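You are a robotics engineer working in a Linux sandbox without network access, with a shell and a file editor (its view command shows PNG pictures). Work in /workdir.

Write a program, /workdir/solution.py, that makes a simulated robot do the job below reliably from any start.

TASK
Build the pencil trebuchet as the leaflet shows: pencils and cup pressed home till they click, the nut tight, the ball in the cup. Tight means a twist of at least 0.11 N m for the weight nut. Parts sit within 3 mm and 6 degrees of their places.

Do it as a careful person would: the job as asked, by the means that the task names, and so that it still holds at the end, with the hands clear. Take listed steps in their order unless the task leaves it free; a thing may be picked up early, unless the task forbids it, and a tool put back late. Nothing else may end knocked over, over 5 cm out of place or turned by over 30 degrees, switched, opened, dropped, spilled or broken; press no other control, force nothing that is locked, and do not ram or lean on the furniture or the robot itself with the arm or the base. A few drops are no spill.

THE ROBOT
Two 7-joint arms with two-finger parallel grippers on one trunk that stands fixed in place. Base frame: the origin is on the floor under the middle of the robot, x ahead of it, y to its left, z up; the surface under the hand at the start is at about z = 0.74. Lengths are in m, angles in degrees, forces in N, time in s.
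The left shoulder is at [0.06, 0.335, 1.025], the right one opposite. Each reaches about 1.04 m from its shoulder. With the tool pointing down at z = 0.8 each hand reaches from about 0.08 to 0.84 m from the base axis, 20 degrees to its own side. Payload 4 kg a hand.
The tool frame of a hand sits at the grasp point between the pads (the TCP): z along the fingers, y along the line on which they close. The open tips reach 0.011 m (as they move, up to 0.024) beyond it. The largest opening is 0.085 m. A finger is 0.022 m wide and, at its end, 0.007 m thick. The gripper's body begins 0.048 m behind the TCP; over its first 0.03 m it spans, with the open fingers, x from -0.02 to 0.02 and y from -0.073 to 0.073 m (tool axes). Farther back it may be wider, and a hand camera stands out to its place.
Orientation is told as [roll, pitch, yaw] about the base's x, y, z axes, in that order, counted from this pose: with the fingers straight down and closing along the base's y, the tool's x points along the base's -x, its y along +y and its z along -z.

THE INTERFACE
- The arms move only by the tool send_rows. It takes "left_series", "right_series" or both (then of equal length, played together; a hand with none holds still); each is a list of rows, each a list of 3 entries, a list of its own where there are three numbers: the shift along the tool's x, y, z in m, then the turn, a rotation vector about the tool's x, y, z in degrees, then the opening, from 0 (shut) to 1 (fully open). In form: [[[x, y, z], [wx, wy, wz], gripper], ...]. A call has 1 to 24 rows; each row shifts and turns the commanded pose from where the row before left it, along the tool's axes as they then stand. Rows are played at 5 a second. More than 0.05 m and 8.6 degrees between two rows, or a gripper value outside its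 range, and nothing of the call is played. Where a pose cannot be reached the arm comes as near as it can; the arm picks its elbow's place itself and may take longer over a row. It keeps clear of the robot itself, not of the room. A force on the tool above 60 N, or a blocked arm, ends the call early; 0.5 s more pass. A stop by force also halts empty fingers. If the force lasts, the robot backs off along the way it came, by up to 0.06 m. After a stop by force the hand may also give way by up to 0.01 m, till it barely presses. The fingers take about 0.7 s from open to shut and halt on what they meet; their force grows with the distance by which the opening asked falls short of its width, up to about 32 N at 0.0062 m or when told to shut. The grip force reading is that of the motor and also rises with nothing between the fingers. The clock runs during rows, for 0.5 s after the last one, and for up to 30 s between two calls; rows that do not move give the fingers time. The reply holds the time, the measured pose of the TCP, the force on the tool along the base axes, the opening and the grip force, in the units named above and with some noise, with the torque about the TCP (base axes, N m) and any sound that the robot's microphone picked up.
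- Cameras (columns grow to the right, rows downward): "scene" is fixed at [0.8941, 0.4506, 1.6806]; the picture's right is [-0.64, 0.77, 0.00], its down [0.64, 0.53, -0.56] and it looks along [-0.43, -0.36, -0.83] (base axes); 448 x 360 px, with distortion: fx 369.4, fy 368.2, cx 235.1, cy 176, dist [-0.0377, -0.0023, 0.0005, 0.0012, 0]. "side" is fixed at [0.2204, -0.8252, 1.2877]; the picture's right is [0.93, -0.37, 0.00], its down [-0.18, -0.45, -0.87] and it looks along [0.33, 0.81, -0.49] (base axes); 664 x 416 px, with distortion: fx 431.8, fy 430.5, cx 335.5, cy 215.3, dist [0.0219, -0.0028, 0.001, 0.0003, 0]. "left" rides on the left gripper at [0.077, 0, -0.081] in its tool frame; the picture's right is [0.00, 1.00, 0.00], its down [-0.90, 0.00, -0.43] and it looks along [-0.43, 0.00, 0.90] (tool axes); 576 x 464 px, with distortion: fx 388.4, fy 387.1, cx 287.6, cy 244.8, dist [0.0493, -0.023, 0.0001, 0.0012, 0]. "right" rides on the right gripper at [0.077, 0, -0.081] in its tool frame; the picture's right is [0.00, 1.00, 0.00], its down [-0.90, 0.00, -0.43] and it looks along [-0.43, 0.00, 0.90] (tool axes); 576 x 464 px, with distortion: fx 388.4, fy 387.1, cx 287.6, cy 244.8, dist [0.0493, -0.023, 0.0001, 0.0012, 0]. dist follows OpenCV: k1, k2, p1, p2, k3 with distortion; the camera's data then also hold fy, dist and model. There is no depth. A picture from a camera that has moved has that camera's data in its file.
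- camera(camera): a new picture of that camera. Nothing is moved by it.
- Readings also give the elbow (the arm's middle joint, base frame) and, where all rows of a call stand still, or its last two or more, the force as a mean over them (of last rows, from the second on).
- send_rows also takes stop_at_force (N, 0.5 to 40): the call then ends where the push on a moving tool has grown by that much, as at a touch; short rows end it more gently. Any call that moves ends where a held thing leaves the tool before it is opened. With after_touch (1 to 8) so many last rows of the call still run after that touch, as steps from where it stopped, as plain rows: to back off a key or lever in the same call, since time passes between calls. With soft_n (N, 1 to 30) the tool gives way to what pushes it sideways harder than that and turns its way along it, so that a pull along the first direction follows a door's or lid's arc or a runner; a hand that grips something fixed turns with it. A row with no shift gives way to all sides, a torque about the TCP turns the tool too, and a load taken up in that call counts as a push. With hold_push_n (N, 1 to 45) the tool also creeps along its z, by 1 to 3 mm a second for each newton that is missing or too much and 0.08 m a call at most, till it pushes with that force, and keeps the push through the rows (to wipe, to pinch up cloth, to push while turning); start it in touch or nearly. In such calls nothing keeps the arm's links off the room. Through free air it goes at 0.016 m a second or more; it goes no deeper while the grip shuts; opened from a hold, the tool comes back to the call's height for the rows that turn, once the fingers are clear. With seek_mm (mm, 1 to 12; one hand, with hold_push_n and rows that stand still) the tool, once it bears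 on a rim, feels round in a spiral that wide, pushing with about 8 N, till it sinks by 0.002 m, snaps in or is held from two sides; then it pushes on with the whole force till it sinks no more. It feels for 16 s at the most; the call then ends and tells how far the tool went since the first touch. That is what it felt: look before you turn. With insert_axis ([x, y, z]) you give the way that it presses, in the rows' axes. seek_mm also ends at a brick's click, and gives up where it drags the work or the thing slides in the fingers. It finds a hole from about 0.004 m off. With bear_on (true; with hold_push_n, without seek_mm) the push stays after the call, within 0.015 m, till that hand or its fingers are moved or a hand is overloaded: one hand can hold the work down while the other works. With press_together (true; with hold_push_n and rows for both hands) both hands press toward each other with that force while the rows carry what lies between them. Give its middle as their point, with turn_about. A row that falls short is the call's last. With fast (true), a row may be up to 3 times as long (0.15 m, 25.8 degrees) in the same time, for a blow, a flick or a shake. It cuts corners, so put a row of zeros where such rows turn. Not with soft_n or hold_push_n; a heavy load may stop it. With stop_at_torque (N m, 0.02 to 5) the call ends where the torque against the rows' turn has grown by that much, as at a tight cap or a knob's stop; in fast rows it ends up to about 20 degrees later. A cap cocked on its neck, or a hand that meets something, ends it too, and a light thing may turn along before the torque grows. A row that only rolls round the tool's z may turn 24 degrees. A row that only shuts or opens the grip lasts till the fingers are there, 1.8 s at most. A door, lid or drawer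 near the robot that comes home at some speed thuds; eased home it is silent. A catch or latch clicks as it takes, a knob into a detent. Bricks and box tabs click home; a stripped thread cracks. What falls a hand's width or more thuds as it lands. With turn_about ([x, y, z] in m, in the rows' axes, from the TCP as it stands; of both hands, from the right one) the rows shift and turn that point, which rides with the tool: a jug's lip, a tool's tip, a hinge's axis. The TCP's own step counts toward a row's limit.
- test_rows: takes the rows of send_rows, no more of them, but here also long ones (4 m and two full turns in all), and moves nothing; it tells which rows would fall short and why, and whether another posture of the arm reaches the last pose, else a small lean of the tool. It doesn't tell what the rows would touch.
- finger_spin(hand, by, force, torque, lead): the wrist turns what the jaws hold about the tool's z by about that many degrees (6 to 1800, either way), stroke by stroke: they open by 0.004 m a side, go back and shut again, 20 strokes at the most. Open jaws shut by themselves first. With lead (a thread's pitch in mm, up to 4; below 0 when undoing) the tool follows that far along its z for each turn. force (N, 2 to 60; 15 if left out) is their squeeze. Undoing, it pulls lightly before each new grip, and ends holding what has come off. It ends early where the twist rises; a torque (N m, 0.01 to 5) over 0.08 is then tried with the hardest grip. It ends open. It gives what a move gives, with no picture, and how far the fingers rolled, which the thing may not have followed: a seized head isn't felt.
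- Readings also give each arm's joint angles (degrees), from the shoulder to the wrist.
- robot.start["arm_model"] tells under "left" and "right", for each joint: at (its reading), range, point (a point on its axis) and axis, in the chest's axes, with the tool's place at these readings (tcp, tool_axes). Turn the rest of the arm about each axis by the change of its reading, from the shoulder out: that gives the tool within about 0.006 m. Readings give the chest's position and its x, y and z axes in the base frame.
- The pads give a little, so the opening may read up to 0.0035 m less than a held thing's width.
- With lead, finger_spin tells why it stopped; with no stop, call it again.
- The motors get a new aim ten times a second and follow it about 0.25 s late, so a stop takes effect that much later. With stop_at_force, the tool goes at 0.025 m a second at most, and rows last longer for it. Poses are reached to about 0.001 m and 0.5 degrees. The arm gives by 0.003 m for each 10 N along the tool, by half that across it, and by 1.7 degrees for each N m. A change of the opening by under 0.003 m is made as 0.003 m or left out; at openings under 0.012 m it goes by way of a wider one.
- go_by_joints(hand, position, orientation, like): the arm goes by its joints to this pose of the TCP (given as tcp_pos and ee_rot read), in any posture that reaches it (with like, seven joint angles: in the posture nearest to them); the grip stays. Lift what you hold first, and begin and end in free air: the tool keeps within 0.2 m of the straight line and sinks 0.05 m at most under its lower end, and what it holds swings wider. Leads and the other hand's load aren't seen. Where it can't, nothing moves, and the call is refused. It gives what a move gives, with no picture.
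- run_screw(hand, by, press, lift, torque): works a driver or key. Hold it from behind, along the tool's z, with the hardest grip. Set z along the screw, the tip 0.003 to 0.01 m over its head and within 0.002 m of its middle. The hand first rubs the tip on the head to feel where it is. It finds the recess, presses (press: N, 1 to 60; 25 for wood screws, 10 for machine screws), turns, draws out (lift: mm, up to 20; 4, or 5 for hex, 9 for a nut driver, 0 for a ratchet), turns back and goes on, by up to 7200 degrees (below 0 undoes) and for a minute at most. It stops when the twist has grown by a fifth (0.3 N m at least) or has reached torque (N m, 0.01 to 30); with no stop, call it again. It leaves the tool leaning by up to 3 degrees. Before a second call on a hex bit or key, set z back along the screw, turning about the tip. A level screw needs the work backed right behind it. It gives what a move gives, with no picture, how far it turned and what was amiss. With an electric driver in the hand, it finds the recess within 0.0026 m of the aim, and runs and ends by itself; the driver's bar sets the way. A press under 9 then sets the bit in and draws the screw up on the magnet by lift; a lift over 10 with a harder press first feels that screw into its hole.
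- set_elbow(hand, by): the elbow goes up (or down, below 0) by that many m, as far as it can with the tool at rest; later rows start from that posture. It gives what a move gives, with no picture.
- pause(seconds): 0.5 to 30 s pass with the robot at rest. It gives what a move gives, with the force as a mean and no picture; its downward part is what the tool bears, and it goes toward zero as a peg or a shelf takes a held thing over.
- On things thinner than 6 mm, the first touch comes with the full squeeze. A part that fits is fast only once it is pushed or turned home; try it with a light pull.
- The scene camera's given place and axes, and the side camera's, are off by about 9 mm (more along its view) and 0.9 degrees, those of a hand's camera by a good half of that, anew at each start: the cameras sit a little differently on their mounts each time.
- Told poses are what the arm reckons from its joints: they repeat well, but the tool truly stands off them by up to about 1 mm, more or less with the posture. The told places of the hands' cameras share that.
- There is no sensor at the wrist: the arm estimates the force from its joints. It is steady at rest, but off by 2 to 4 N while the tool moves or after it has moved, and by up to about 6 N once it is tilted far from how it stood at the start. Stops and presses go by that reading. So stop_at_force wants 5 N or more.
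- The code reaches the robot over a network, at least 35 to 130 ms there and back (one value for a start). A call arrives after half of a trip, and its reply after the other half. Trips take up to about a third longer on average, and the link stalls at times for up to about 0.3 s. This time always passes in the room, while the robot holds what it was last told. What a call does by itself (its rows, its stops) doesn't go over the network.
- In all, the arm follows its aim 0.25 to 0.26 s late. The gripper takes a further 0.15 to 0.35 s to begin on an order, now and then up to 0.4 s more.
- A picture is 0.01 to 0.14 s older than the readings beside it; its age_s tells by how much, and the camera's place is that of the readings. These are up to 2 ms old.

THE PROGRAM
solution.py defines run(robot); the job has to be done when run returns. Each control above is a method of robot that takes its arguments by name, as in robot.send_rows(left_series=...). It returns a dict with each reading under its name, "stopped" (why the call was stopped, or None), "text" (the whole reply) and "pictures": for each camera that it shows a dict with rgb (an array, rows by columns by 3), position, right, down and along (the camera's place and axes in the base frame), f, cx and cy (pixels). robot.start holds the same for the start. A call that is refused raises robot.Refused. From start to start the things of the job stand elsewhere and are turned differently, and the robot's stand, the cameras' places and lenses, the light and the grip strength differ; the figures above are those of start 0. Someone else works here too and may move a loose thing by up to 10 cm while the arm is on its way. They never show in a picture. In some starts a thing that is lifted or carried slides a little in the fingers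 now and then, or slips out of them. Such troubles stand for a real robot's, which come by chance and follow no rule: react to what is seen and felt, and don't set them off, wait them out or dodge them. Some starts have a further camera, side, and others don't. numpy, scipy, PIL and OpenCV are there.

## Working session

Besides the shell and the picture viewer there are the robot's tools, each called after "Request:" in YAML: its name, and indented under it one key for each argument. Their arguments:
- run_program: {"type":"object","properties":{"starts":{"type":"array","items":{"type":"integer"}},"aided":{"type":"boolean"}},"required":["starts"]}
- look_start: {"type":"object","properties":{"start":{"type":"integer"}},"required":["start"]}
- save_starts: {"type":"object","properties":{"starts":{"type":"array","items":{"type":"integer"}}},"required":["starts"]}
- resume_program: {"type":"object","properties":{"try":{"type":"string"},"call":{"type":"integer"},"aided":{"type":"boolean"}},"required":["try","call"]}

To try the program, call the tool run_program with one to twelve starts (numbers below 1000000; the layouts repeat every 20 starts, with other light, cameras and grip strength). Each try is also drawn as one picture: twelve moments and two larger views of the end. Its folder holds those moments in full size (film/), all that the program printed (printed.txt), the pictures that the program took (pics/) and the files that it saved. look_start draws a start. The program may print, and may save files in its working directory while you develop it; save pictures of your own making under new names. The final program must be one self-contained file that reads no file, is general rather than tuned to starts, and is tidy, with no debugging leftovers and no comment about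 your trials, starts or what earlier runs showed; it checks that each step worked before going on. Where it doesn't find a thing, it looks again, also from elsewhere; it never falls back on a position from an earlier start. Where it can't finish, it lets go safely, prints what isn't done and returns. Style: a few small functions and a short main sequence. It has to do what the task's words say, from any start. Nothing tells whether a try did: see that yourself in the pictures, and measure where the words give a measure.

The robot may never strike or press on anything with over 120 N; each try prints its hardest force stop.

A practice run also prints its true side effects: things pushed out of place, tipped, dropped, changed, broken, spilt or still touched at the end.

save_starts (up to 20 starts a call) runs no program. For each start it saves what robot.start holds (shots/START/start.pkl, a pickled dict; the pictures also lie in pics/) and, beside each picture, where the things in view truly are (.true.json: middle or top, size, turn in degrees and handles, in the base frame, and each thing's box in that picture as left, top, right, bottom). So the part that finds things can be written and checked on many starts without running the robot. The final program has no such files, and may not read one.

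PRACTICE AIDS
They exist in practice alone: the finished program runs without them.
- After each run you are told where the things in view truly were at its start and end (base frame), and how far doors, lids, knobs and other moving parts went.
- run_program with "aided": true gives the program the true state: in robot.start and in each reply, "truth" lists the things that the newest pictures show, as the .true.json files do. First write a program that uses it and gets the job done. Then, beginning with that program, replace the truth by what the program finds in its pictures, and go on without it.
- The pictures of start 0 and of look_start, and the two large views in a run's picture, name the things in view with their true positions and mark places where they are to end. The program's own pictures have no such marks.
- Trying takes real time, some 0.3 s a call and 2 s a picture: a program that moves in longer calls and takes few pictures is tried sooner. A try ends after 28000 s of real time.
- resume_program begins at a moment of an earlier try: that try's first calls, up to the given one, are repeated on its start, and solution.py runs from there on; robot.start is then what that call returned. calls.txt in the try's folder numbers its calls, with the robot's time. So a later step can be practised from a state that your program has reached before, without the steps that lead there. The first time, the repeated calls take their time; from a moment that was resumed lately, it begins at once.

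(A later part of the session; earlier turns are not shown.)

View /tmp/g.png

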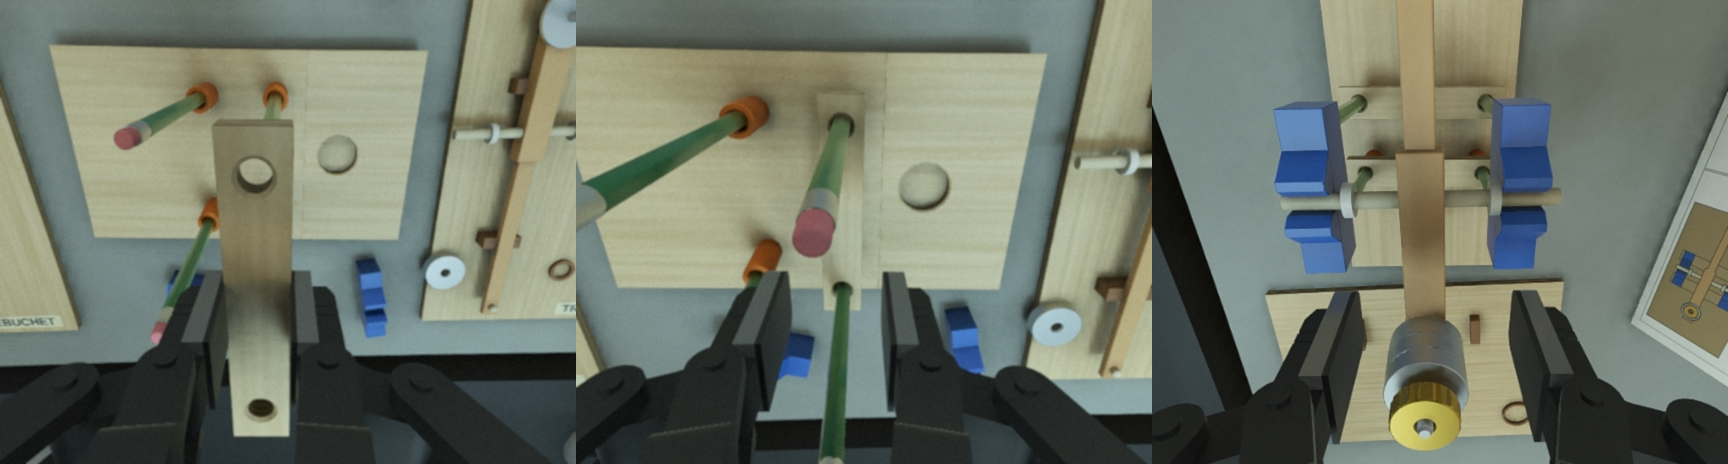

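```bash
cd /workdir; grep -n -E "'cup'|'ball'|PEG *[,=]" src/*.py | cut -c1-260 | head -20; cd runs; python3 - <<'E'
from PIL import Image, ImageDraw
import glob, os
d='066_start80305/pics/'
S=Image.new('RGB',(432*4,348*2))
for i,n in enumerate(['403_left','414_left','448_left','458_left','490_left','500_left','540_right','547_right']):
    im=Image.open(d+n+'.png').convert('RGB').resize((432,348)); ImageDraw.Draw(im).text((4,4),n,fill=(255,255,0))
    S.paste(im,(432*(i%4),348*(i//4)))
S.save('/tmp/g.png')
idx={80000:'1001_left',80102:'1156_left',80204:'1049_left',80305:'1121_right',80406:'1105_left',80510:'1189_left',80612:'993_right',80714:'1091_right',80817:'1007_right',80903:'1122_right',81009:'1233_right',81119:'1214_right'}
S=Image.new('RGB',(400*4,320*3))
for i,(s,n) in enumerate(idx.items()):
    im=Image.open(f'066_start{s}/pics/{n}.png').convert('RGB').crop((138,130,438,370)).resize((400,320)); ImageDraw.Draw(im).text((4,4),f'{s} {n}',fill=(255,0,0))
    S.paste(im,(400*(i%4),320*(i//4)))
S.save('/tmp/b.png')
E
```

```text
src/b_parts.py:6:SOCKET, STUD, PEG = at(70), at(70), at(-149)
src/b_parts.py:33:    'cup': Shape([rod(7, 0, 6.8), rod(14.9, 6.8, 20.1)], [rim(13.4, at(z=20.1))]),
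src/b_parts.py:34:    'ball': Shape([lathe(*[(11 * np.cos(a), 11 * np.sin(a)) for a in np.radians(np.arange(-80, 81, 20))])]),
src/b_parts.py:40:           'cup': (43, 62, 40, 100), 'ball': (34, 45, 39, 60), 'eraser': (-30, 15, 25, 100)}
src/b_parts.py:51:         'brace': lying(X, [0, -30, 30, 90], 6, 180), 'ball': SAME[None],
src/b_parts.py:54:         **dict.fromkeys(['nut', 'cup'], np.r_[FLIP, lying(X, [25, 50, 70, 90, 110, 130, 155], 20)])}
src/b_parts.py:56:COUNTS = {'pencil': 4, 'prop': 1, 'arm': 1, 'brace': 2, 'grip': 4, 'block': 2, 'nut': 1, 'cup': 1, 'weight': 3, 'ball': 1}
src/b_parts.py:60:            'arm': SAME[None], 'weight': combine(ROUND, FLIP), 'nut': ROUND, 'cup': ROUND, 'ball': ROUND}
src/b_parts.py:67:         'nut': [(at(z=9.5), 26, [5, 2.5, 0.5])], 'cup': [(at(z=13.5), 29.8, [6, 2])], 'ball': [(SAME, 22, [8, 4])]}
src/d_find.py:123:    if kind in ('nut', 'cup'):
src/f_cell.py:206:    for kind in ('grip', 'block', 'nut', 'cup', 'ball', 'weight'):
src/g_carry.py:8:SQUEEZE = {'grip': [2], 'cup': [3, 6.5], 'ball': [3, 6.5]}
src/h_job.py:176:    Step('cup', 'arm', PEG @ at(z=2.6), 5.1, 2.5, press_cup, ['arm'], aside=-28 * X),
src/h_job.py:177:    Step('ball', 'cup', at(z=20), 12, 3.5, set_down, ['cup'], short=12, aside=-28 * X)]
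src/h_job.py:187:    poses = combine(shift(np.outer(lifts, Z)), goal, turn({'pencil': grid(8, 8, 1), 'cup': grid(40, 40, 8)}.get(step.kind, 0 * Z)))
src/h_job.py:209:    hands = [cell.nearest(goal[:3, 3])] if step.kind == 'cup' else cell.hands
src/h_job.py:210:    choices = grasps(HOLDS[step.kind], {'pencil': ANY_TILT, 'cup': (0, -15, 15)}.get(step.kind, SOME_TILT))
```

View /tmp/g.png

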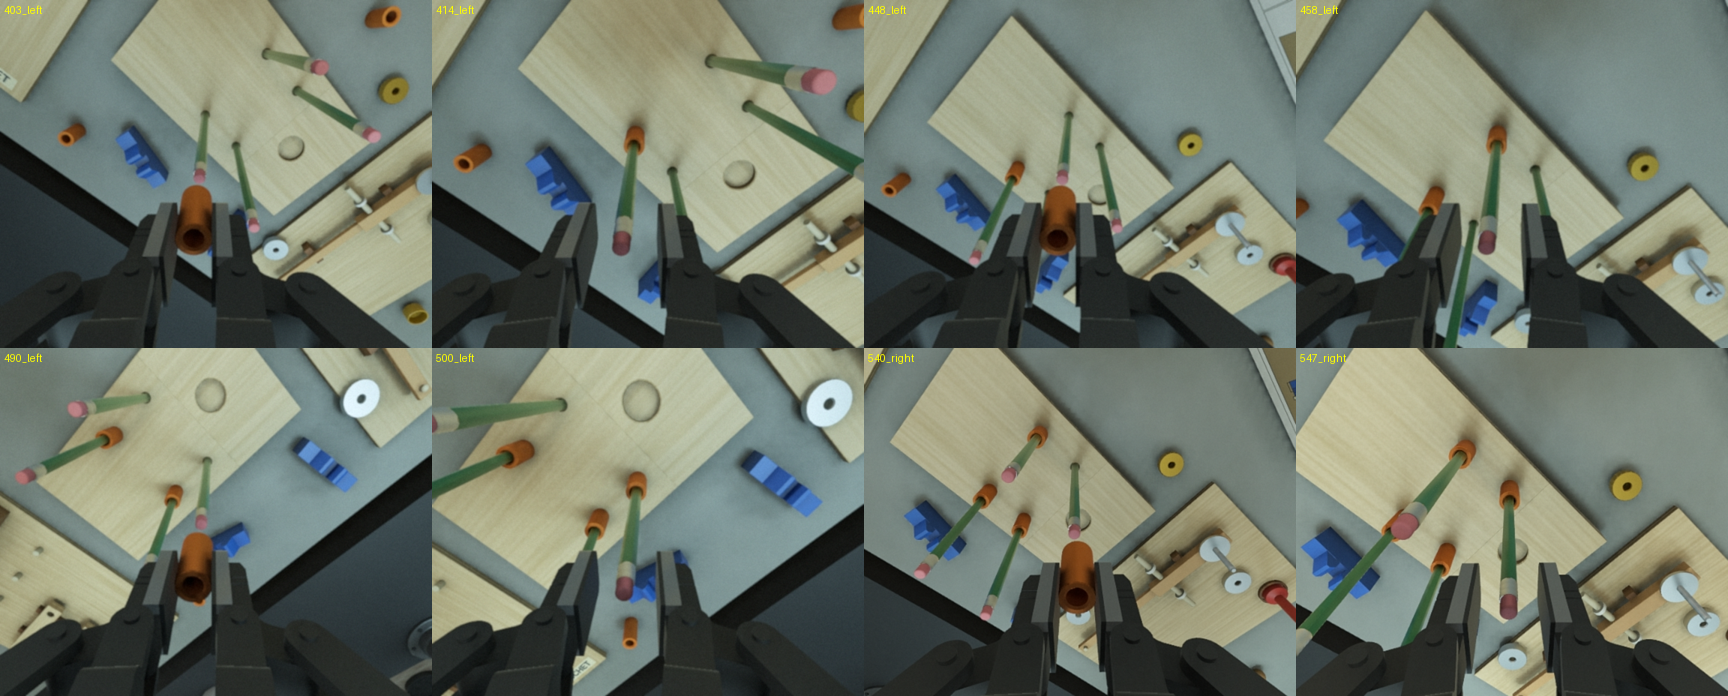

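View /tmp/b.png

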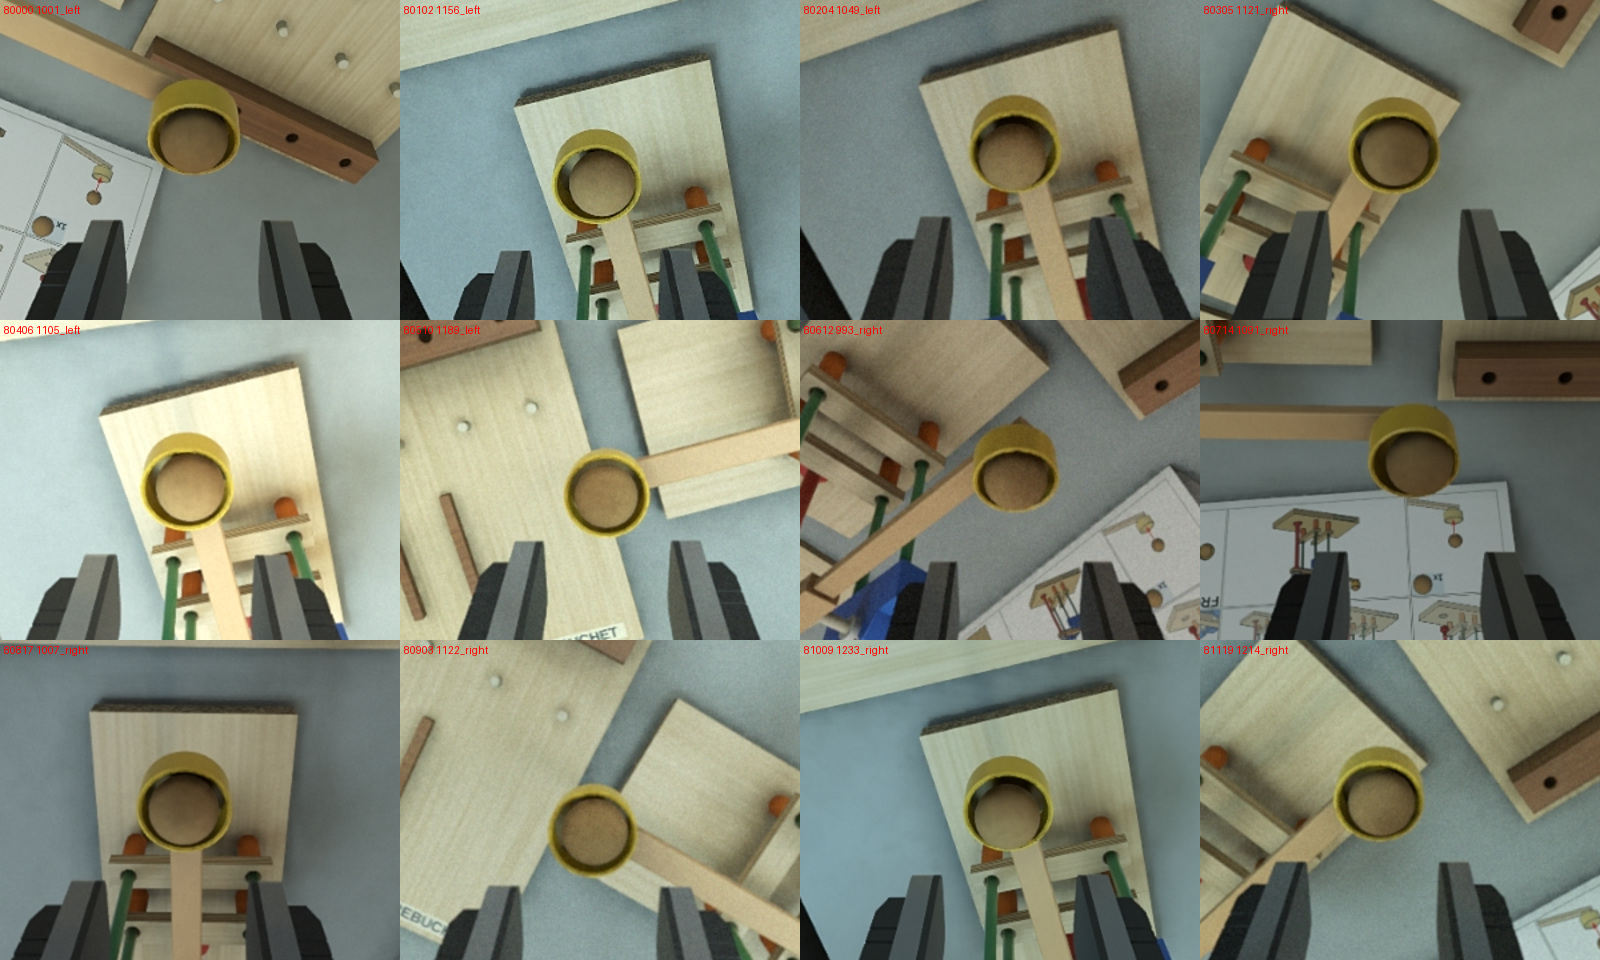

